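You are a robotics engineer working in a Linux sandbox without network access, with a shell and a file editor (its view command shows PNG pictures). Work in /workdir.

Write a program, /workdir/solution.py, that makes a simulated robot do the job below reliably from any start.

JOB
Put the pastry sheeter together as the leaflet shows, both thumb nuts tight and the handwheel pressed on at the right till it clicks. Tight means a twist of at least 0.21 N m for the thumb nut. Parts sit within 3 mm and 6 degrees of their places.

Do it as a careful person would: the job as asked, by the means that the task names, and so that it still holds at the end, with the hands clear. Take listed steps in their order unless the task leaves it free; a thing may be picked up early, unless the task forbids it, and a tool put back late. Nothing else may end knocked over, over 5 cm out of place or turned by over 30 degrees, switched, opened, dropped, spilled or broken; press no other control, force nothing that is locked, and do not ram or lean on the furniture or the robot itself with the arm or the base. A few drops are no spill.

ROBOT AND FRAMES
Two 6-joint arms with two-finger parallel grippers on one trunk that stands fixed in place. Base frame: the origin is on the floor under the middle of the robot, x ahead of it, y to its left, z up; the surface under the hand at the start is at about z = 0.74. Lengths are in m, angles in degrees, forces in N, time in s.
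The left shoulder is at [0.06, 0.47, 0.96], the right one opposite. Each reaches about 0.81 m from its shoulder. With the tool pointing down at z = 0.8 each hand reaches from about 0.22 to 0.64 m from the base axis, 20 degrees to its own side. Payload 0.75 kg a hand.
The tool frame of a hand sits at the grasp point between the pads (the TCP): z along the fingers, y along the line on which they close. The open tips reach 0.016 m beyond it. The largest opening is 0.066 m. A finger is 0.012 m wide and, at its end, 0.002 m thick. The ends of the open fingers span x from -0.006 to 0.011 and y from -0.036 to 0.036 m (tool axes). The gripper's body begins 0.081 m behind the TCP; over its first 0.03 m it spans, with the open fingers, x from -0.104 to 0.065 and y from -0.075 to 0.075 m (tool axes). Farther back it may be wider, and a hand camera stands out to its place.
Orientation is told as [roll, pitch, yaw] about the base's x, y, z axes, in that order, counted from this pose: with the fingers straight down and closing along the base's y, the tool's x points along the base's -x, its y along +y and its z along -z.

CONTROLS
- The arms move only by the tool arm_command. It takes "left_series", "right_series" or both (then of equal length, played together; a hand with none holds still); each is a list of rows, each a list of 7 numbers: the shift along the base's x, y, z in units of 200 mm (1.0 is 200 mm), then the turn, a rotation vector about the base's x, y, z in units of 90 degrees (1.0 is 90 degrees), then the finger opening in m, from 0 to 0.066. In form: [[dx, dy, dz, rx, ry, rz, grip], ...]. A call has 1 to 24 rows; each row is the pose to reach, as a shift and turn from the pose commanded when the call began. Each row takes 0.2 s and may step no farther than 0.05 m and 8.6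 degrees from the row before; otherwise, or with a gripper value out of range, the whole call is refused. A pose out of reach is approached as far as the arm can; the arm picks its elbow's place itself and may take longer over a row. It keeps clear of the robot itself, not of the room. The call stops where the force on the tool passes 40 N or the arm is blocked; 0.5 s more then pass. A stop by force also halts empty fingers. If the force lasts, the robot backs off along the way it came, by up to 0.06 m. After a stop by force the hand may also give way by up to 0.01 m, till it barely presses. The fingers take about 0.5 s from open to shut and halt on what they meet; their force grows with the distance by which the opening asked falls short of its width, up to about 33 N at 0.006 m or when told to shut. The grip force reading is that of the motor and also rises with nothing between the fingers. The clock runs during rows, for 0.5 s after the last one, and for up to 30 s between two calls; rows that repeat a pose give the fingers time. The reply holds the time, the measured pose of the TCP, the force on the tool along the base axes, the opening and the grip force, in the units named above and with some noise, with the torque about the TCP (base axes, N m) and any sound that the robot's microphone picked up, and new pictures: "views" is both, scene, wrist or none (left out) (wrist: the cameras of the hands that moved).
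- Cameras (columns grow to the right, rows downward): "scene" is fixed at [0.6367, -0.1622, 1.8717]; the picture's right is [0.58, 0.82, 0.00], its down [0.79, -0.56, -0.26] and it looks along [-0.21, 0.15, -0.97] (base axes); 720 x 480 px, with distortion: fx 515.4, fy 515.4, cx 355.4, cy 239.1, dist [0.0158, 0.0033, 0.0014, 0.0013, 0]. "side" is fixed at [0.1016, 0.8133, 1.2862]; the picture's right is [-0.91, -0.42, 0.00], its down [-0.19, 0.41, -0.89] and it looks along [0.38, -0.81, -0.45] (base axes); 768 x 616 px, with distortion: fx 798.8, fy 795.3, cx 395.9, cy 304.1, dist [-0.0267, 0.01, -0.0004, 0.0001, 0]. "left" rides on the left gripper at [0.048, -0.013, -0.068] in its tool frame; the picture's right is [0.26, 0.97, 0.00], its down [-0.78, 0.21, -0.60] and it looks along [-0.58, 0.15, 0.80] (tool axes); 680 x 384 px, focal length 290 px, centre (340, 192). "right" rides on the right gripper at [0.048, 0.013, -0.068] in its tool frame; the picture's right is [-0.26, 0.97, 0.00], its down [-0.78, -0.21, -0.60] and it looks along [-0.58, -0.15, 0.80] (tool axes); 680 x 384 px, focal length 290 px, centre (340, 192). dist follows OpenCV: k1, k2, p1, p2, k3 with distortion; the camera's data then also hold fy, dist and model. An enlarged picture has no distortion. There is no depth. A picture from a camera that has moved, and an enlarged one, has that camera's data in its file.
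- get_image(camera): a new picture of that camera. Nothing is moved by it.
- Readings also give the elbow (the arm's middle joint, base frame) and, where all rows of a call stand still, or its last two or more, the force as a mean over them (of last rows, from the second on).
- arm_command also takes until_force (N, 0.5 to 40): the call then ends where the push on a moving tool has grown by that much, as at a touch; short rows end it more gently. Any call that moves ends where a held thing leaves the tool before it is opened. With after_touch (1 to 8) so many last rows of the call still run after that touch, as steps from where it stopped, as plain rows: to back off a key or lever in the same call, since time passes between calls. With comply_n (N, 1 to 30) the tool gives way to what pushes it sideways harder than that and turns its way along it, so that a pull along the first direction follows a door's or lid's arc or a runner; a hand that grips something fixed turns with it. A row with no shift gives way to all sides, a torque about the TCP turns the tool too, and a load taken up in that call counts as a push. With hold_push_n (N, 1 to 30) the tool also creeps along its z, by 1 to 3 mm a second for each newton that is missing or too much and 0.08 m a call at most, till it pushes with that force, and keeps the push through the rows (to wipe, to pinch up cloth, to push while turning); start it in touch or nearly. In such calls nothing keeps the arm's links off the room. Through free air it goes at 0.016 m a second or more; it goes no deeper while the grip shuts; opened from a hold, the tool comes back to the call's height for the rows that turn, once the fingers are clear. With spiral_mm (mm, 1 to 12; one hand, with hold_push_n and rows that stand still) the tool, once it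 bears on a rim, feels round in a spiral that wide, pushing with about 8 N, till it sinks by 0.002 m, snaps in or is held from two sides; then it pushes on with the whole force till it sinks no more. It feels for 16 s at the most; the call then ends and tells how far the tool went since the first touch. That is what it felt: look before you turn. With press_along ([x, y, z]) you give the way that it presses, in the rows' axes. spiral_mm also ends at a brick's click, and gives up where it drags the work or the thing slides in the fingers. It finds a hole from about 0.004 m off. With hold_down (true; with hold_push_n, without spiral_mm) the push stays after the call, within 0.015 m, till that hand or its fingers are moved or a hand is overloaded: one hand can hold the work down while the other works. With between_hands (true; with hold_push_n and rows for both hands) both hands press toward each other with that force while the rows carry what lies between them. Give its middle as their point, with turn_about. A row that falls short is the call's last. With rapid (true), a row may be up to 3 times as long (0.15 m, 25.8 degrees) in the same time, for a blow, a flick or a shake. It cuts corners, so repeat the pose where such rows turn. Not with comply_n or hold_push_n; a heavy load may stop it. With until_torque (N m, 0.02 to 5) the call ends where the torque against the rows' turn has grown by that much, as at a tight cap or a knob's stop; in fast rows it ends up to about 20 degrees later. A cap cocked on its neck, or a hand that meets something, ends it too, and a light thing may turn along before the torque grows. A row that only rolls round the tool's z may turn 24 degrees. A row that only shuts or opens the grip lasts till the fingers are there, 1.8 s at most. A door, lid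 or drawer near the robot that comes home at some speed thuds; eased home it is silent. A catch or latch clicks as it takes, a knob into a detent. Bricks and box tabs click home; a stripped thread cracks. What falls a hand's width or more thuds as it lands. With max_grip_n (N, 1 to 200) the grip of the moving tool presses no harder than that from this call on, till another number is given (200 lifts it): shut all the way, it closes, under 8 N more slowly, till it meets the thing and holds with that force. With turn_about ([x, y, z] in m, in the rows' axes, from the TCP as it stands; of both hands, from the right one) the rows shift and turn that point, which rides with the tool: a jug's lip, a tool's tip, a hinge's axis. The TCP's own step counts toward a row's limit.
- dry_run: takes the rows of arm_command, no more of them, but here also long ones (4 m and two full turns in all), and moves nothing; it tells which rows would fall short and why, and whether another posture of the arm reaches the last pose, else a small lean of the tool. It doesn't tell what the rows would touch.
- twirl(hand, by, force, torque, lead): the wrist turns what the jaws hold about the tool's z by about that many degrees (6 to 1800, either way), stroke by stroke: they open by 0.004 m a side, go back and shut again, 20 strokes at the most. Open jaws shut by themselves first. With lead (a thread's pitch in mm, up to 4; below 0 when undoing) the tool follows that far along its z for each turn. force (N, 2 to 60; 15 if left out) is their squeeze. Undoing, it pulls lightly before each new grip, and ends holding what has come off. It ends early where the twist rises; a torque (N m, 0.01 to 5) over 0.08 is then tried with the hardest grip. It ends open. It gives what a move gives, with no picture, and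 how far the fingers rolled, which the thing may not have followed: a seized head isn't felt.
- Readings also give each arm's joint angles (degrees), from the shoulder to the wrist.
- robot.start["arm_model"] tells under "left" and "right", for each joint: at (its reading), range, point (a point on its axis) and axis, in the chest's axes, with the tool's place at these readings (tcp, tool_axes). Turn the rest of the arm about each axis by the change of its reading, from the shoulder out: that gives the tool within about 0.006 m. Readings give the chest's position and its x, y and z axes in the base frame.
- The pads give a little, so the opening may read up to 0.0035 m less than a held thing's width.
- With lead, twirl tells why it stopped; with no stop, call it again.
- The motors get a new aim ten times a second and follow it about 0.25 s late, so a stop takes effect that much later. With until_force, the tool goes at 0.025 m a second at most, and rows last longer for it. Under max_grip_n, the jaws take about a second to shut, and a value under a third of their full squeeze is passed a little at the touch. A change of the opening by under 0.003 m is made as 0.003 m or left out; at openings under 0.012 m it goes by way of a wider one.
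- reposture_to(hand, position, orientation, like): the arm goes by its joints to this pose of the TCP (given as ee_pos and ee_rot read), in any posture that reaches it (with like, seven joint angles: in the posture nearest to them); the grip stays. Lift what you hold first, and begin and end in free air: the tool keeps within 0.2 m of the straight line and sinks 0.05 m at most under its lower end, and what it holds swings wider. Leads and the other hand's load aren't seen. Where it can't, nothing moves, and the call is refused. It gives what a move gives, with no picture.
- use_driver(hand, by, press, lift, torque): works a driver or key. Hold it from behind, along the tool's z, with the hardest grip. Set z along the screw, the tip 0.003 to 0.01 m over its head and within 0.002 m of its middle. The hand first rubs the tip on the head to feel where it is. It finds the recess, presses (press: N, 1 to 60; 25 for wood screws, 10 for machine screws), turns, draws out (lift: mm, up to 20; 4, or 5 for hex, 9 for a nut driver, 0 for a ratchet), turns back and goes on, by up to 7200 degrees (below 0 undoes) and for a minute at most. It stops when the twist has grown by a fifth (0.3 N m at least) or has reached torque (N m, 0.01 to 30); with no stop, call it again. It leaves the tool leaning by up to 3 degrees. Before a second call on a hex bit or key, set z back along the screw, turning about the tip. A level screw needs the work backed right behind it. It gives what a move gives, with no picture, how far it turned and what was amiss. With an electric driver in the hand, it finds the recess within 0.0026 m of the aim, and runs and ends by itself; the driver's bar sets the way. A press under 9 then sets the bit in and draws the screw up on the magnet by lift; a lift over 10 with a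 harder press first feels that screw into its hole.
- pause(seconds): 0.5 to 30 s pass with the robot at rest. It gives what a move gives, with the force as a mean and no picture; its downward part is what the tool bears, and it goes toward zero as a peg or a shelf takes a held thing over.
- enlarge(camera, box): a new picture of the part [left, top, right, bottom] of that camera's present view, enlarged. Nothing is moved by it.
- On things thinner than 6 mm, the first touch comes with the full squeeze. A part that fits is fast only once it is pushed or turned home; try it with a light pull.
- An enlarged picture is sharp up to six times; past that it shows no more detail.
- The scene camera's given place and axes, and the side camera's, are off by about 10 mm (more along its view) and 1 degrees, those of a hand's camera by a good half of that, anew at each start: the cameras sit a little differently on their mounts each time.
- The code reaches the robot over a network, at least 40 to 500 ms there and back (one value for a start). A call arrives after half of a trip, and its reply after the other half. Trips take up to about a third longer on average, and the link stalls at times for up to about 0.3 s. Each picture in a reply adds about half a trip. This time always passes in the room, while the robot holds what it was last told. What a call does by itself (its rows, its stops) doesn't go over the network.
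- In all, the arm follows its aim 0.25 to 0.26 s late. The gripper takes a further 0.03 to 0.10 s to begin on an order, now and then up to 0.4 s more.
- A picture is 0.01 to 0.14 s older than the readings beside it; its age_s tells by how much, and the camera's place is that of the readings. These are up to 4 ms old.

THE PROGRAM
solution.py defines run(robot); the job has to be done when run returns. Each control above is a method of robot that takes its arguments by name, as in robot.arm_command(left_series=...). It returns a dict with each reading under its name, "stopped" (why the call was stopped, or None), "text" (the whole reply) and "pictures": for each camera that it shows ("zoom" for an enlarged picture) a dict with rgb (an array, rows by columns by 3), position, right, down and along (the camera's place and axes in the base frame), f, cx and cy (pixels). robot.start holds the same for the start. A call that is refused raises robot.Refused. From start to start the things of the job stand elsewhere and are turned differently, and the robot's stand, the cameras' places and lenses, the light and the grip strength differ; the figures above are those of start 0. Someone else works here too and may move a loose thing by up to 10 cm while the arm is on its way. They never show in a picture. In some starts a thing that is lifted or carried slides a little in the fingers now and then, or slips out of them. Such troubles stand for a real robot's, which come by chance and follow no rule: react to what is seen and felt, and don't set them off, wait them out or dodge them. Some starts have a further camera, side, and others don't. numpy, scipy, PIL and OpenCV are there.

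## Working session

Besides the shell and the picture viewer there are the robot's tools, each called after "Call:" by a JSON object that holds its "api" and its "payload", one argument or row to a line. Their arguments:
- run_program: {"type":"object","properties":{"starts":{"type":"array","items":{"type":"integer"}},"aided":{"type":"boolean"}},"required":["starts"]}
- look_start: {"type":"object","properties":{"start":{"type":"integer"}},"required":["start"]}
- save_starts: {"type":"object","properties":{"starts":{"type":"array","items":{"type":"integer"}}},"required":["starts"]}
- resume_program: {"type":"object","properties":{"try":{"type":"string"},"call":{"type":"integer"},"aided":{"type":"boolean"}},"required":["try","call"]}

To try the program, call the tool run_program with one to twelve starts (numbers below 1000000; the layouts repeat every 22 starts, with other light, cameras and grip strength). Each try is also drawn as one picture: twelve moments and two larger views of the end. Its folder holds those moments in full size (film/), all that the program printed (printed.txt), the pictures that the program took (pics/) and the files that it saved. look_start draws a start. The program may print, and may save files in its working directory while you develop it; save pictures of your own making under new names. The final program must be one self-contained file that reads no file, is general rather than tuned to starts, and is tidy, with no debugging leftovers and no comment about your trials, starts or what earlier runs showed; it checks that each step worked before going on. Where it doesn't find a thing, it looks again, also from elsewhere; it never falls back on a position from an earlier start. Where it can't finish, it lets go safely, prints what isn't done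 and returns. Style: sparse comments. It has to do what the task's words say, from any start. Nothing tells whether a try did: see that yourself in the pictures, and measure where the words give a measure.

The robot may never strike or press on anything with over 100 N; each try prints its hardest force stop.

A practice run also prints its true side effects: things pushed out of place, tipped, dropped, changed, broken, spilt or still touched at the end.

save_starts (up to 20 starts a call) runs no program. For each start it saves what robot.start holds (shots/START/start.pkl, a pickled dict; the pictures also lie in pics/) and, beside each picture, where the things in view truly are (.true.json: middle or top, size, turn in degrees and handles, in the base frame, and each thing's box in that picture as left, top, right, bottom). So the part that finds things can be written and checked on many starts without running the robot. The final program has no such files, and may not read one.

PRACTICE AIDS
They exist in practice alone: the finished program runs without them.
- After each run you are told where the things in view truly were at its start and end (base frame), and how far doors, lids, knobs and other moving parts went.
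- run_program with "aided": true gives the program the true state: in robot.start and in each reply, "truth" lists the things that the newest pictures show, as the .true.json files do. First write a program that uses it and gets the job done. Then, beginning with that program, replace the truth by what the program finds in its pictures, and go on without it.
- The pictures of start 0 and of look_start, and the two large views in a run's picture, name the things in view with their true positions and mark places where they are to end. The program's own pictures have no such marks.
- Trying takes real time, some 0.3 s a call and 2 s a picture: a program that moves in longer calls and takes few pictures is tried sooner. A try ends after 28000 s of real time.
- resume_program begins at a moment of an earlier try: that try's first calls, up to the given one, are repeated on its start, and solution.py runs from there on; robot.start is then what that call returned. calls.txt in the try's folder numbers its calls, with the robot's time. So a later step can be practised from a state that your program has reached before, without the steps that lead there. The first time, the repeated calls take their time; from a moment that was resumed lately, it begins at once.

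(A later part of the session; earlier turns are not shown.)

```bash
cd /workdir; ls; ls dev; wc -l src/*; cat dev/mk.sh dev/fin.sh; cat dev/x_res.py dev/x_par.py dev/x_drop.py dev/x_rack.py
```

```text
__pycache__
dev
pics
runs
sheet.py
shots
solution.py
src
src_bak_032
src_bak_033
src_bak_035
src_bak_036
src_bak_039
src_bak_040
src_bak_ctx_0118
src_bak_ctx_0235
src_bak_ctx_0345
start0
v
c2.py
cal_frame.py
calp.py
core.py
drift.py
dry.py
e1.py
ed.py
ev_found.py
ex0.py
ex1.py
fi3.py
fin.sh
final_040.py
fing0.py
fing1.py
fing2.py
firstfeel.py
fr1.py
fr2.py
fr3.py
fr4.py
fr5.pkl
fr5.py
fr6.py
fr7.py
harness.py
inj.py
kin1.py
kin2.pkl
kin2.py
lg.py
loc1.py
loc1_0.pkl
loc1_1.pkl
loc1_12.pkl
look7.py
lv.sh
mk.sh
mv.py
mv1.py
o1.txt
o2.txt
p_all.pkl
p_frame.pkl
pecks.py
plan_base.txt
plan_new.txt
pm.py
pnp0.pkl
pnp0.py
pnp1.pkl
reg_scene.py
scene_T.pkl
show.py
t1.py
t_124.py
t_20.py
t_21.py
t_b.py
t_bl.py
t_cal.py
t_cl.py
t_col.py
t_drop.py
t_drops.py
t_end.py
t_feel.py
t_feel2.py
t_flip.py
t_gl.py
t_id.py
t_id2.py
t_lw.py
t_lw2.py
t_lw3.py
t_mat.py
t_meas.py
t_near.py
t_nut.py
t_nut2.py
t_o.py
t_ov.py
t_ov2.py
t_pan.py
t_pat.py
t_plan.py
t_plan2.py
t_plan3.py
t_r2.py
t_r3.py
t_r4.py
t_re.py
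t_re2.py
t_res.py
t_res2.py
t_resc.py
t_rise.py
t_rol.py
t_sh.py
t_st.py
t_stall.py
t_stall2.py
t_tuck.py
t_w.py
t_wh.py
tq.py
tray.py
truth.py
x_drop.py
x_fi.py
x_fr.py
x_go.py
x_par.py
x_rack.py
x_res.py
x_survey.py
x_t.py
z1.py
z2.py
    93 src/00_math.py
    27 src/05_dbg.py
   165 src/10_shape.py
   261 src/20_vision.py
   134 src/30_kin.py
    61 src/35_hand.py
   325 src/40_parts.py
    77 src/50_terrain.py
   399 src/60_arm.py
   303 src/70_find.py
   194 src/80_cell.py
   267 src/85_plan.py
   352 src/88_handling.py
   227 src/90_job.py
  2885 total
#!/bin/bash
# mk.sh extra files... -> solution.py (dev build)
cd /workdir; (echo 'import os; os.environ.setdefault("OPENBLAS_NUM_THREADS","1")'; cat src/*.py dev/harness.py "$@") > solution.py; python3 -m py_compile solution.py
#!/bin/bash
# final tidy build -> solution.py
cd /workdir
python3 - <<'P'
import glob, re
text = '\n\n'.join(''.join(l for l in open(f) if not l.rstrip().endswith('#DBG')).strip('\n') + '\n' for f in sorted(glob.glob('src/*.py')) if '05_dbg' not in f)
open('solution.py', 'w').write(re.sub(r'\n{4,}', '\n\n\n', text))
P
python3 -m py_compile solution.py && python3 -m pyflakes solution.py 2>/dev/null; wc -l solution.py; grep -n 'log(\|keep(\|DBG\|checkpoint' solution.py | grep -v 'np.log('
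PATIENCE = 4
@harness
def run(robot):
    job = restore(robot, RUN, CALL)
    try:
        for i in WHICH:
            if not job.seats[i].done: job.fill(job.seats[i])
    except Halt: checkpoint(job); return
    except Trouble as t: print('Giving up', t)
    job.stand_back()
RUN='039_start162'; CALL=513; WHICH=[9]; CHANCE=0
PATIENCE = 5
def run(robot):
    rng = np.random.default_rng(int(abs(robot.start['left_ee_pos'][0]) * 1e4))
    state = dict(armed=False, done=set())
    pick0, send0, travel0 = Handling.pick, Arm.send, Arm.travel
    def drop(arm):
        state['armed'] = False
        log('INJECT', arm.load.name, tell(arm.tool @ arm.load.T))
        send0(arm, [arm.aim] * 4, [min(arm.width + 0.008, WIDE)] * 4)
        raise Trouble('injected drop')
    def pick(self, part, move):
        pick0(self, part, move)
        if part.name not in state['done']:
            state['done'].add(part.name)
            if rng.random() < CHANCE.get(part.name, 0.6):
                if rng.random() < 0.25: drop(move.arm)
                state['armed'] = True
    def travel(self, *a, **k):
        state['go'] = bool(self.load)
        try: travel0(self, *a, **k)
        finally: state['go'] = False
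    def send(self, aims, grips, **k):
        if state['armed'] and state.get('go') and self.load:
            n = max(int(len(aims) * rng.uniform(0.05, 0.75)), 1)
            send0(self, aims[:n], grips[:n]); drop(self)
        send0(self, aims, grips, **k)
    Handling.pick, Arm.send, Arm.travel = pick, send, travel
    job = Job(robot); job.set_up(); job.find(*job.kinds.values()); checkpoint(job)
    for i, seat in enumerate(job.seats):
        needs = {3: [1, 2], 4: [3], 5: [3], 6: [4, 5], 7: [6], 8: [6], 13: [12], 14: [12], 15: [3]}.get(i, [])
        if i in WHICH and all(job.seats[k].done for k in needs):
            try: job.fill(seat)
            except Trouble as t:
                print('FAILED', seat.label, t); log('FAILED', seat.label, t); job.stand_back()
    job.stand_back()
    print('undone', [s.label for i, s in enumerate(job.seats) if i in WHICH and not s.done])
run = harness(run)
@harness
def run(robot):
    job = restore(robot, '036_start154', 737)
    seat = job.seats[-1]; kind = seat.kind; every = kind.grasps
    def peep(tag, arm):
        shot = arm.shoot(around(kind.holder[:3, 3], 0.04))
        p = Part(kind, kind.holder.copy())
        f = search(p, [Shot(shot.T, shot.views, shot.riders[:1])], [p], [], stiffness(4 * MM, 4 * DEG), 0.8 * MM, 1500, 2, 4)
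        log(' PEEP', tag, f'{f.score:.2f}', tell(p.T), 'tool', tell(arm.tool), f'op {arm.opening/MM:.1f}')
        keep('peep', shot, [p], [])
    try:
        for g in (24, 24, 25, 24, 25):
            w = job.loose(kind)[0]
            kind.grasps = [every[g]]; kind.racked = [kind.holder]
            move = plan(job, w, None)
            job.pick(w, job.approach(w, None, move)); arm = move.arm
            hold = plan(job, arm.load, None, arm).end
            log(' hold', tell(hold.T), hold.opening)
            arm.hover(moved(hold.T @ inv(arm.load.T), 0.025 * Z), job.terrain())
            job.feel_steady(arm, arm.shoot(arm.load_box()))
            arm.reach(moved(hold.T @ inv(arm.load.T), 6 * MM * Z), 1.5 * MM, 2)
            peep('above', arm)
            arm.line(moved(hold.T @ inv(arm.load.T), -4 * MM * Z), pace=0.004, free=False)
            peep('down', arm)
            part = job.let_go(arm, hold.opening); part.T = hold.T.copy()
            peep('gone', arm)
    except Trouble as t: print('Giving up', t)
    job.stand_back()
```

```bash
cd /workdir; cat src/88_handling.py
```

```text
# ---------------------------------------------------------------- taking and leaving parts

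class Fitting:
    """A held part on its way into its seat; heights are distances still to go."""

    def __init__(self, arm, hold):
        self.arm, self.hold, self.seat, self.bias = arm, hold, hold.seat, np.zeros(3)

    def tool(self, height, lean=0.0):
        return pose(self.bias + self.seat.lean * lean - self.seat.way * height) @ self.hold.T @ inv(self.arm.load.T)

    def height(self):
        ends = self.seat.kind.ends
        return ((apply(self.hold.T, ends) - apply(self.arm.tool @ self.arm.load.T, ends)) @ self.seat.way).max()

    def aim_off(self):
        """Shifts the aim against the way that the part has strayed from the seat's axis."""
        stray = offset(self.arm.tool @ self.arm.load.T, self.hold.T)[:3]
        self.bias = np.clip(-0.5 * stray, -1.2 * MM, 1.2 * MM) * (np.abs(self.seat.way + self.seat.lean / MM) < 0.5)

    def error(self): #DBG
        return offset(self.arm.tool @ self.arm.load.T, self.hold.T) / UNITS #DBG

    def poise(self, height, lean):
        """Stops short of a gate, with the arm's heading right; the other joints move on the way in."""
        for _ in range(3):
            path = self.arm.trace([self.tool(height, lean)])
            self.arm.follow(path, 0.011)
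            log('  above', self.error()) #DBG
            if abs(self.arm.q[0] - path[-1][0]) < 0.07 * DEG:
                break

    def centre(self):
        """Slides the part to the middle of a seat that leaves it free one way."""
        for _ in range(5):
            stray = offset(self.arm.tool @ self.arm.load.T, self.hold.T)[:3] * self.seat.free
            if norm(stray) > 0.5 * MM:
                self.arm.line(moved(self.arm.tool, -stray), free=False)
                log('  centre', self.error()) #DBG


class Handling(Workplace):

    def loose(self, kind):
        return [p for p in self.parts if p.kind is kind and not p.seat]

    def find(self, *kinds):
        """Looks for the missing parts of these kinds, first from the fixed camera and then from the hands."""
        def scan(shot, camera, count):
            self.hunt(shot, camera, self.kinds.values())
            for kind in filter(self.missing, kinds):
                self.rummage(shot, camera, kind, count)

        scan(self.overview(), 'scene', 4)
        falls = [kind.fall[:2] for kind in kinds if kind.fall is not None]
        for x, y in falls + list(itertools.product((-0.14, 0.07), (0.36, 0.12, -0.12, -0.36))):
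            if any(map(self.missing, kinds)) and (arm := self.look_at(np.array([x, y, 0]), (0.28, 0.4))):
                scan(arm.shoot(), arm.side, 2)

    def look_at(self, place, distances=(0.17, 0.26), rating=lambda camera: -2 * camera[2, 2]):
        """Brings a free hand's camera to bear on a place from the pose that rates best. Returns that arm."""
        views = [(rating(camera) - 0.3 * cost - 0.3 * arm.parked, arm, q) for arm in self.arms if not arm.load
                 for q, cost, camera in self.viewpoints(arm, place, distances, 0.05)]
        if not views:
            return None
        _, arm, q = max(views, key=lambda v: v[0])
        self.take_turn(arm)
        arm.travel(q, self.terrain(), WIDE)
        return arm

    def recheck(self, arm, part):
        """Looks at a loose part from close by, and finds it again if it has moved a little."""
        kind, place, level = part.kind, part.centre, part.level
        shot = arm.shoot(around(place, min(kind.shape.radius, 0.06) + 0.006))
        others = self.bodies(part)
        located = search(part, [shot], [part], others, resting(part, 3 * MM, 3 * DEG, 2 * MM), 0.8 * MM, 800, 2, 4)
        if located.score < 0.65 and kind.long:
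            located = search(part, [shot], [part], others, resting(part, 10 * MM, 6 * DEG, 2 * MM), 1.2 * MM, 3000, 4, 4)
        merit, rank = appraise(shot, part, located, others, 0.75)
        log(f' recheck {part.name} {located.score:.2f} {merit:.2f} n {located.count}', tell(part.T), 'by', (part.centre - place) / MM) #DBG
        for fits, enough in ((lying, 1 if kind.small and place[2] < 0.03 else 0.6),
                             (tumbled, 0.52 if kind.fall is None else 0.68)):
            if merit < enough or part.missed and kind.fall is not None:
                other = identify(shot, kind, place, 0.016 if kind.small else 0.04, others, 0.7, fits)
                log(f'   {fits.__name__} {other[1]:.2f} rank {other[0]:.2f} vs {rank:.2f}', other[2] and tell(other[2].T)) #DBG
                if other[0] > rank and other[0] > rank * reluctance(shot, part, other[2].T):
                    rank, merit, part.T = other[0], other[1], other[2].T
        keep('recheck', shot, [part], others) #DBG
        if merit < 0.42:
            self.forget(part)
            raise Trouble(f'the {kind.name} is no longer where it was')
        # The height of a part that lies level is better known than the hand's, or than one picture tells.
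        sunk = (place - part.centre) * Z
        if level and part.level and norm(sunk) < 10 * MM:
            lift = np.clip(sunk, -3.5 * MM, 3.5 * MM)
            if norm(sunk - lift):
                part.T = moved(part.T, sunk - lift)
                search(part, [shot], [part], others, resting(part, 3 * MM, 1 * DEG, 0.02 * MM), 0.8 * MM, 800, 2, 4)
                log('   raised', tell(part.T)) #DBG
            part.T, arm.fix = moved(part.T, lift), moved(arm.fix, lift)

    def forget(self, part):
        self.parts.remove(part)
        part.kind.fall = part.centre

    def study(self, part):
        """Looks at a part from a side that shows which way up it is."""
        arm = self.look_at(part.centre, rating=lambda T: -4 * abs(unit(part.centre - T[:3, 3]) @ part.T[:3, 0]) - T[2, 2])
        if arm:
            self.recheck(arm, part)

    def approach(self, part, seat, move):
        """Brings a hand near the part. Returns the move, or another that suits the part's true pose."""
        for attempt in range(4):
            if not move:
                break
            self.take_turn(move.arm)
            near, terrain = backed_off(move.start.tool), self.terrain()
            part.failures.append((move.arm, move.start.tool))
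            move.arm.go(near, terrain, WIDE if terrain.clearance(apply(near, hand_points(WIDE))) == 4 else move.start.opening)
            part.failures.pop()
            self.recheck(move.arm, part)
            T, angle = part.kind.likeness(part.T, move.start.T)
            shift = norm(offset(T @ move.grasp.T, move.start.tool)[:3])
            if angle < 12 * DEG and shift < (8 + 3 * attempt) * MM:
                cramped, move.start.opening = room(self.terrain(part), T @ move.grasp.T, move.grasp.width)
                if cramped < 3 or (shift < 2 * MM or attempt > 1) and np.isfinite(cramped):
                    move.start.T = T
                    return move
            move = plan(self, part, seat)
        raise Trouble(f'the {part.name} keeps eluding the hand')

    def pick(self, part, move):
        arm, T = move.arm, move.start.T @ move.grasp.T
        part.failures.append((arm, T))
        arm.set_grip(move.start.opening)
        arm.line(moved(T, 0.7 * offset(backed_off(T), T)), moved(T, 1.0 * MM * Z))
        miss = arm.reach(T, 2.2 * MM, 4)
        log(f' at grasp', offset(arm.tool, T) / UNITS) #DBG
        if miss < 3.5 * MM:
            if move.grasp.groping:
                arm.line(moved(T, -0.013 * Z), pace=0.004, free=False)
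            arm.set_grip(0)
        log(f' shut {arm.opening/MM:.1f} of {move.grasp.width/MM:.1f} force', arm.reply[arm.side + '_gripper_force'], offset(arm.tool, T) / UNITS) #DBG
        if miss >= 3.5 * MM or not arm.spans(move.grasp.width):
            arm.set_grip(max(move.start.opening, min(arm.opening + 6 * MM, WIDE)))
            arm.line(backed_off(T))
            part.missed = miss < 3.5 * MM
            raise Trouble(f'the fingers missed the {part.name}')
        self.parts.remove(part)
        load = inv(arm.tool) @ move.start.T
        load[1, 3] -= (inv(arm.tool) @ T)[1, 3]
        arm.take(Part(part.kind, load), move.grasp.width)
        self.lift(arm, 0.04, 1)
        self.feel(arm, arm.shoot(arm.load_box()))

    def lift(self, arm, rise, margin):
        """Raises the hand until it is clear by that margin, after drawing a wheel off the shaft."""
        stops, shaft = [arm.tool], self.seats[-1]
        if arm.load and norm(offset(arm.tool @ arm.load.T, shaft.T)[:3]) < 0.025 and arm.load.kind is shaft.kind:
            stops.append(moved(arm.tool, -0.025 * shaft.way))
        stops.append(arm.above(moved(stops[-1], rise * Z), self.terrain(), margin))
        if norm(offset(stops[-1], arm.tool)) > 0.5 * MM:
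            arm.line(*stops[1:], free=False)

    def fetch(self, seat):
        """Picks up a part for the seat, first one that lies askew in it."""
        self.reserved = []
        if self.missing(seat.kind):
            self.find(seat.kind)
        if not self.loose(seat.kind):
            raise Trouble(f'no {seat.kind.name} is in sight')
        part = min(self.loose(seat.kind), key=lambda p: (norm(p.centre[:2] - seat.T[:2, 3]) > 0.04, p.tries // 2, -p.centre[1]))
        part.tries += 1
        doubtful = part.tries == 1 and not part.parting and (abs(part.T[2, 0]) > 0.5 or part.centre[2] > 0.045)
        move = not doubtful and plan(self, part, seat)
        if not move:
            self.study(part)
            move = plan(self, part, seat)
        if not move or move.cost > 3 * REGRASP:
            other, aside = make_room(self, part, seat, move.cost if move else np.inf)
            if other:
                return self.pick(other, self.approach(other, None, aside))
        return self.pick(part, self.approach(part, seat, move) if move else self.go_back(part))

    def go_back(self, part):
        """Brings the hand back to where it let the part go. Returns the move that grips it there."""
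        move, part.parting = part.parting, None
        shift = move and apply(part.T @ move.grasp.T, TIP) - apply(move.start.tool, TIP)
        if not move or norm(shift) > 8 * MM:
            raise Trouble(f'no grasp takes the {part.name} to its place')
        T = moved(move.start.tool, np.r_[shift[:2], max(shift[2], 0)])
        move.start.T, move.grasp.T = part.T, inv(part.T) @ T
        self.take_turn(move.arm)
        move.arm.go(backed_off(T), self.terrain(), move.start.opening)
        move.arm.sight(move.arm.shoot(), [FRAME], self.bodies())
        return move

    def feel(self, arm, shot, settled=False):
        """Finds how the part sits between the fingers. Returns how far it has shifted."""
        if arm.opening < 0.8 * MM:
            raise Trouble(f'the {arm.load.name} has slipped out')
        tool = shot.T @ inv(arm.model.mount)
        part, shots = Part(arm.load.kind, tool @ arm.load.T), [Shot(shot.T, shot.views, shot.riders[:1])]
        if part.kind.long and norm((part.centre - FRAME.centre)[:2]) < 0.12:
            shots.append(self.witness(part))
        start, best = part.T, None
        for slip, grain, count in ((0, 0.55, 300), (1, 0.7, 600), (4, 1.4, 1800), (8, 2, 3000)):
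            part.T = start
            located, sway = search_held(part, tool, shots, self.bodies(), gripped(start, tool, slip, settled), grain * MM, count)
            if best is None or located.evidence > best.evidence + 7 * slip ** 0.5 + 0.015 * best.count:
                best, correction = located, sway
            if slip and best.score > max(0.65, arm.load.score - 0.1):
                break
        part.T = correction @ best.T #DBG
        log(f' feel {best.score:.2f} n {best.count} slip {slip}', offset(inv(tool) @ best.T, arm.load.T) / UNITS, 'sway', offset(correction @ tool, tool) / UNITS, 'sd', np.sqrt(np.diag(np.linalg.inv(best.information))) / UNITS) #DBG
        for s, tag in zip(shots, ('feel', 'witness')): keep(tag, s, [part], self.bodies()) #DBG
        if best.score < 0.3 and (best.count > 100 or not part.kind.long):
            raise Trouble(f'the {part.name} cannot be made out in the hand')
        arm.load.T, arm.load.score, arm.fix = inv(tool) @ best.T, best.score, correction @ arm.fix
        return norm(apply(best.T @ inv(start) @ tool, -0.07 * Z) - apply(tool, -0.07 * Z))

    def feel_steady(self, arm, shot):
        if self.feel(arm, shot, True) > 7 * MM:
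            raise Trouble(f'the {arm.load.name} has shifted in the fingers')

    def align(self, arm, seat, thorough=False):
        """Measures the sheeter and the held part in one shot, or the sheeter from aside if it is hidden."""
        shot = arm.shoot(np.vstack([arm.load_box(), arm.load_box() + seat.way * 0.03]))
        if arm.sight(shot, [FRAME], self.bodies()) < 150 and thorough and self.peek(arm, shot):
            shot = arm.shoot(arm.load_box())
        self.feel_steady(arm, shot)

    def peek(self, arm, shot):
        """Steps aside to where the load hides least of the sheeter, sights that and comes back."""
        here, terrain, vantages = arm.tool, self.terrain(), []
        for step in itertools.product((-0.06, 0, 0.06), (-0.08, 0, 0.08), [0.025]):
            T = moved(here, np.array(step))
            if arm.postures(T[None])[1][0] < 4 and terrain.clearance(arm.outline(moved(T, -0.02 * Z), arm.opening)) == 4:
                aside = Shot(T @ arm.model.mount, shot.views[:1], shot.riders)
                vantages.append((len(aside.visible(shot.views[0], FRAME, self.bodies())[0]), T))
        if vantages:
            arm.line(moved(here, 0.012 * Z), max(vantages, key=lambda v: v[0])[1], pace=0.02)
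            arm.sight(arm.shoot(FRAME.shape.vertices), [FRAME], self.bodies())
            arm.line(moved(here, 0.012 * Z), pace=0.02)
        return bool(vantages)

    def enter(self, fitting, gate):
        """Tries the part against the guides, lightly, until it slips in between them."""
        arm, seat = fitting.arm, fitting.seat
        inside = max(gate - 7 * MM, fitting.hold.release - 3 * MM)
        fresh = fitting.height() < gate + 0.05
        for attempt in range(6):
            fitting.poise(gate + 6 * MM + 5 * norm(seat.lean), -2)
            if not fresh:
                self.align(arm, seat)
                if norm(np.cross(offset(fitting.tool(0, -2), arm.tool)[:3], seat.way)) > 1.2 * MM:
                    fitting.poise(gate + 6 * MM + 5 * norm(seat.lean), -2)
            ramp = []
            if seat.lean.any():
                arm.line(fitting.tool(gate + 3.5 * MM, -2), pace=0.004, free=False)
                ramp = [fitting.tool(gate + 1.5 * MM, 1.2)]
            arm.line(*ramp, fitting.tool(inside, 0.8), pace=0.004, free=False)
            log('  peck ', fitting.error()) #DBG
            if seat.kind.long:
                self.feel(arm, arm.shoot(arm.load_box()), True)
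            if fitting.height() < gate - 2.5 * MM:
                fitting.bias = np.zeros(3)
                return
            fitting.aim_off()
            if norm(offset(fitting.tool(0), fitting.hold.tool)[3:]) > 8 * DEG:
                raise Trouble(f'the {seat.label} has turned in the fingers')
            arm.line(moved(arm.tool, -0.008 * seat.way), fitting.tool(gate + 0.012 + 5 * norm(seat.lean), -2))
            fresh = attempt % 3 != 1
        raise Trouble(f'the {seat.label} does not enter')

    def let_go(self, arm, opening):
        """Opens the fingers and draws the hand back. Returns the part."""
        part = Part(arm.load.kind, arm.tool @ arm.load.T)
        here = arm.tool
        part.parting = Move(arm, Grasp(inv(arm.load.T), arm.width, 0), [Hold(part.T, here, opening, 0, None)] * 2, 0)
        arm.line(here, free=False)
        arm.set_grip(opening)
        arm.take(None, 0)
        self.parts.append(part)
        arm.line(backed_off(here), free=False)
        return part

    def set_down(self, arm, move=None, blind=False):
        """Leaves the load where the move ends, on the mat or in its holder, or else where that is easiest."""
        for drop in (0, 2, 8, 20):
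            move = move or plan(self, arm.load, None, arm, drop=drop * MM)
        if not move:
            raise Trouble(f'there is no room to leave the {arm.load.name}')
        hold, kind = move.end, arm.load.kind
        racked = kind.racked and norm(offset(hold.T, kind.holder)[:3]) < 1 * MM
        arm.hover(moved(hold.T @ inv(arm.load.T), 0.025 * Z), self.terrain())
        if not blind:
            self.feel_steady(arm, arm.shoot(arm.load_box()))
        if racked:
            hold.seat = Seat(kind, kind.name, hold.T, 13)
            self.enter(Fitting(arm, hold), *hold.seat.gates)
        elif not blind:
            arm.reach(moved(hold.T @ inv(arm.load.T), 6 * MM * Z), 1.5 * MM, 2)
        arm.line(moved(hold.T @ inv(arm.load.T), -4 * MM * Z), pace=0.004, free=False)
        log(' set down', offset(arm.tool @ arm.load.T, hold.T) / UNITS) #DBG
        part = self.let_go(arm, hold.opening)
        part.T = pose(part.T[:3, 3] * [1, 1, 0] + hold.T[2, 3] * Z, hold.T[:3, :3])
        if blind or move.drop or kind.leans and not (part.level or racked):
            self.forget(part)

    def recover(self):
        """Draws the hands up into free air after trouble, and sees what they still hold."""
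        for arm in self.arms:
            arm.adrift = True
            if arm.load:
                arm.set_grip(0)
                if arm.opening < 0.8 * MM:
                    arm.load.kind.fall = apply(arm.tool, arm.load.centre)
                    arm.take(None, 0)
                elif not arm.spans(arm.width):
                    arm.width = arm.opening + 0.8 * MM
            if not arm.load and arm.opening > arm.grip + 4 * MM:
                arm.set_grip(arm.opening + 8 * MM)
            if not arm.parked:
                self.lift(arm, 0, 2)
            try:
                if arm.load:
                    self.feel(arm, arm.shoot(arm.load_box()), True)
            except Trouble:
                self.set_down(arm, blind=True)

    def abandon(self, arm):
        """Lowers the load where it is, onto whatever lies under it."""
        gap = self.terrain().headroom(arm.outline(arm.tool, arm.opening))[0]
        arm.line(moved(arm.tool, -max(gap, 0) * Z), pace=0.008, free=False)
        self.let_go(arm, min(arm.opening + 0.012, WIDE))

    def stand_back(self):
        """Sets down whatever is still held and parks both arms."""
        for attempt, leave in enumerate([self.set_down] * 3 + [self.abandon] * 2):
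            try:
                if attempt in (1, 2):
                    self.recover()
                for arm in self.arms:
                    if arm.load:
                        leave(arm)
                return self.take_turn(None)
            except (Trouble, self.robot.Refused) as trouble:
                print(f'While standing back: {trouble}.')
```

```bash
cd /workdir; cat src/90_job.py
```

```text
# ---------------------------------------------------------------- the job

PITCH = 1.25 * MM
TIGHT = 0.24
PATIENCE = 8


class Job(Handling):

    def slide_in(self, fitting):
        arm, seat = fitting.arm, fitting.seat
        for gate in seat.gates:
            self.enter(fitting, gate)
        if seat.label in STOP_AT: raise Halt() #DBG
        depth, aim = max(fitting.hold.release, seat.short), min(fitting.hold.release, fitting.height())
        fitting.bias = seat.snug * np.sign((fitting.hold.T[:3, 2] * X).round(2))
        for push in (0, 5, 12, 20):
            arm.line(fitting.tool(aim - push * MM), pace=0.004 if seat.short else 0.008, free=False)
            log('  down ', push, fitting.error()) #DBG
            if fitting.height() < depth + 2 * MM:
                return
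        if fitting.height() > min(depth + 6 * MM, seat.gates[-1] - 3 * MM):
            raise Trouble(f'the {seat.label} sticks on the way in')

    def insert(self, arm, hold):
        seat, fitting = hold.seat, Fitting(arm, hold)
        clear = seat.gates[0] + 0.014
        arm.hover(fitting.tool(clear), self.terrain())
        self.align(arm, seat, True)
        arm.heard.clear()
        seat.failures.append((arm, hold.tool))
        try:
            self.slide_in(fitting)
            fitting.centre()
        except Trouble:
            arm.line(moved(arm.tool, -seat.way * max(clear - fitting.height(), 0.005)), free=False)
            raise
        part = self.let_go(arm, hold.opening)
        part.seat = seat
        self.inspect(arm, part, not seat.short or arm.clicked and not seat.screwed)

    def measure(self, shots, part, home):
        """Fits a part that was left at its seat. Returns the score, whether it sits right, and whether that is sure."""
        seat, others, best = part.seat, self.bodies(part), None
        gap = np.clip(seat.distance(part.T), 0, 0 if home else seat.gates[-1])
        expected = moved(seat.nearest(part.T), -seat.way * gap)
        for scale in (1, 3):
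            part.T = expected
            prior = stiffness((1 + 2 * np.abs(seat.way + seat.free)) * MM * scale, (2 + 10 * seat.axle) * DEG * scale)
            located = search(part, shots, [part], others, prior, 0.7 * MM * scale ** 0.5, 600 * scale, 2, 4)
            if best is None or located.score > best.score + 0.05:
                best = located
            if best.score > 0.65:
                break
        part.T = best.T
        tell_ends(shots, part, others)
        seated = seat.nearest(part.T)
        gap = np.clip(seat.distance(part.T), 0, 0 if home else seat.gates[-1] - 5.5 * MM)
        middle = part.shape.centre * (not seat.short)
        shift = norm(apply(part.T, middle) - apply(seated, middle) + seat.way * gap)
        slant, spread = norm(offset(part.T, seated)[3:]), np.sqrt(np.trace(np.linalg.inv(best.information)[:3, :3]))
        log(f' inspect {seat.label} {best.score:.2f} n {best.count}', offset(part.T, seated) / UNITS, 'sd', np.sqrt(np.diag(np.linalg.inv(best.information))) / UNITS) #DBG
        keep('inspect', shots[-1], [part], others) #DBG
        shifted = shift > (2.1 if seat.free.any() else 2.4 if home or seat.screwed else 4) * MM
        tilted = slant > (3.5 if not seat.short else 5.5 if home else 10 if seat.screwed else 15) * DEG
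        sure = shift + 2 * spread < 3 * MM and not seat.free.any()
        return best.score, best.score > 0.45 and not shifted and not tilted, sure

    def inspect(self, arm, part, home):
        """Makes sure that a part is at home in its seat, or else that it is well on its way."""
        seat, shots = part.seat, []

        def rating(camera):
            sights = [unit(part.centre - T[:3, 3]) for T in [camera] + [s.T for s in shots]]
            aside = Shot(camera, shots[0].views[:1], shots[0].riders)
            seen = len(aside.visible(aside.views[0], part, self.bodies(), 2)[0])
            novelty = norm(np.cross(sights[0], sights[1:]), axis=1).min()
            return np.log(seen + 1) + 2 * norm(np.cross(sights[0], seat.way)) + novelty

        if not arm:
            raise Trouble(f'neither hand can look at the {seat.label}')
        while arm:
            shots.append(arm.shoot(apply(seat.nearest(part.T), part.shape.vertices)))
            arm.sight(shots[-1], [FRAME], self.bodies())
            score, right, sure = self.measure(shots, part, home)
            if right and (sure or len(shots) > 1) or len(shots) > 2:
                break
            arm = self.look_at(part.centre, rating=rating)
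        if not right:
            part.seat = None
            if score < 0.45:
                self.forget(part)
            raise Trouble(f'the {seat.label} does not sit right')
        seat.done = home

    def coax(self, part, seat):
        """Centres an end that has landed on top of its pin with a pinch, so that it drops on."""
        part.tries += 1
        arm, hold = guiding_hold(self, part, seat)
        self.take_turn(arm)
        arm.go(backed_off(hold.tool), self.terrain(), hold.opening)
        arm.sight(arm.shoot(), [FRAME], self.bodies())
        arm.reach(moved(hold.tool, 0.3 * offset(backed_off(hold.tool), hold.tool)), 2 * MM)
        arm.reach(hold.tool, 1.2 * MM, 5)
        arm.set_grip(0)
        log(f' pinched {arm.opening/MM:.1f}', offset(arm.tool, hold.tool) / UNITS) #DBG
        arm.set_grip(hold.opening)
        arm.line(backed_off(hold.tool))
        part.seat = seat
        self.inspect(arm, part, True)

    def twist(self, arm, tools, axis):
        """The twist that a nut holds out in a slow stroke, less the friction of the arm's joints."""
        arm.set_grip(0.04)
        arm.line(*tools[::-1], pace=0.02)
        readings = []
        for k in range(1, 13):
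            arm.line(moved(tools[0], np.r_[0, 0, 0, -4 * k * DEG * Z], axis), free=False)
            readings.append(arm.wrench(axis)[1][2])
            if k == 3:
                arm.set_grip(0)
        arm.set_grip(0.04)
        log('  twists', np.array(readings)) #DBG
        return np.mean(sorted(readings)[-2:]) - np.mean(readings[:3])

    def screw(self, nut):
        """Turns a nut down its stud until the pads slip on it."""
        seat = nut.seat
        arm, tools = widest_stroke(self, nut, seat)
        axis, height = seat.T[:3, 3], np.clip(seat.distance(nut.T), 0, seat.short + 1 * MM)
        gain, twists = PITCH * (len(tools) - 1) / 48, []
        self.take_turn(arm)
        arm.go(backed_off(moved(tools[-1], height * Z)), self.terrain(), 0.04)
        arm.sight(arm.shoot(), [FRAME], self.bodies())
        arm.reach(moved(tools[-1], height * Z), 2 * MM)
        while height > -1.5 * MM and not (len(twists) > 5 and min(twists[-2:]) > np.median(twists) + 0.1):
            height -= gain
            poses, path = pose(max(height, 0) * Z) @ tools, [arm.q]
            for T in poses[::-1]:
                path.insert(0, arm.readings(T, path[0]))
            if not arm.stroke(path[:-1], 0.04) or not arm.spans(28.5 * MM):
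                break
            nut.T = moved(seat.T, max(height, 0) * Z)
            twists.append(arm.wrench(axis)[1][2])
        log(f'  strokes {len(twists)} h {height/MM:.1f} op {arm.opening/MM:.1f}', np.array(twists)) #DBG
        twist = self.twist(arm, poses, axis)
        arm.line(backed_off(arm.tool))
        self.follow_sheeter()
        self.inspect(arm, nut, twist > TIGHT)
        if not seat.done:
            raise Trouble(f'the {seat.label} holds only {twist:.2f} N m')
        print(f'The {seat.label} holds {twist:.2f} N m.')

    def press_home(self, wheel):
        """Presses on the middle of the wheel, harder step by step, until it clicks."""
        (arm, T), way = pressing_pose(self, wheel), wheel.seat.way
        self.take_turn(arm)
        arm.go(moved(T, -0.045 * way), self.terrain(), 0)
        arm.sight(arm.shoot(), [FRAME], self.bodies())
        arm.reach(moved(T, -6 * MM * way), 2 * MM)
        arm.heard.clear()
        try:
            arm.line(moved(T, (wheel.seat.distance(wheel.T) - wheel.seat.short) * way), pace=0.004, free=False)
            for force in range(3, 37, 3):
                arm.press(moved(T, way * max(offset(arm.tool, T)[:3] @ way, 0)), force * way)
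                if arm.clicked or norm(np.cross(offset(arm.tool, T)[:3], way)) > 7 * MM:
                    break
        finally:
            arm.line(arm.tool, moved(T, -0.045 * way), free=False, grip=0)
        self.follow_sheeter()
        self.inspect(arm, wheel, arm.clicked)
        if not wheel.seat.done:
            raise Trouble('the handwheel has not clicked')
        print('The handwheel has clicked.')

    def advance(self, seat):
        """Takes the next step towards filling a seat."""
        self.follow_sheeter()
        for part in self.parts:
            if part.seat is seat and seat.short:
                return self.screw(part) if seat.screwed else self.press_home(part)
            if part.seat is seat:
                return self.inspect(self.look_at(part.centre), part, True)
        arm = next((a for a in self.arms if a.load), None)
        if not arm:
            for part in self.loose(seat.kind):
                if seat.kind.guides and part.tries < 2 and seat.catches(part.T):
                    return self.coax(part, seat)
            return self.fetch(seat)
        move = plan(self, arm.load, seat, arm) if arm.load.kind is seat.kind else None
        return self.insert(arm, move.end) if move and move.end.seat else self.set_down(arm, move)

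    def fill(self, seat):
        troubles, upset = [], False
        for _ in range(40):
            log('==', seat.label) #DBG
            try:
                if upset:
                    upset = False
                    self.recover()
                upset = True
                self.advance(seat)
                upset = False
            except (Trouble, self.robot.Refused, np.linalg.LinAlgError) as trouble:
                log('TROUBLE', trouble) #DBG
                troubles.append(trouble)
            checkpoint(self) #DBG
            if seat.done:
                return
            if len(troubles) > PATIENCE:
                raise troubles[-1]
        raise Trouble(f'the {seat.label} gets no nearer to its place')


def run(robot):
    job = Job(robot)
    try:
        job.set_up()
        job.find(*job.kinds.values())
        checkpoint(job) #DBG
        for seat in job.seats:
            job.fill(seat)
    except Exception as trouble:
        print(f'Giving up: {trouble}.')
    job.stand_back()
    undone = [seat.label for seat in job.seats if not seat.done]
    print(f'Not done: {", ".join(undone)}.' if undone else 'The sheeter is put together.')
```

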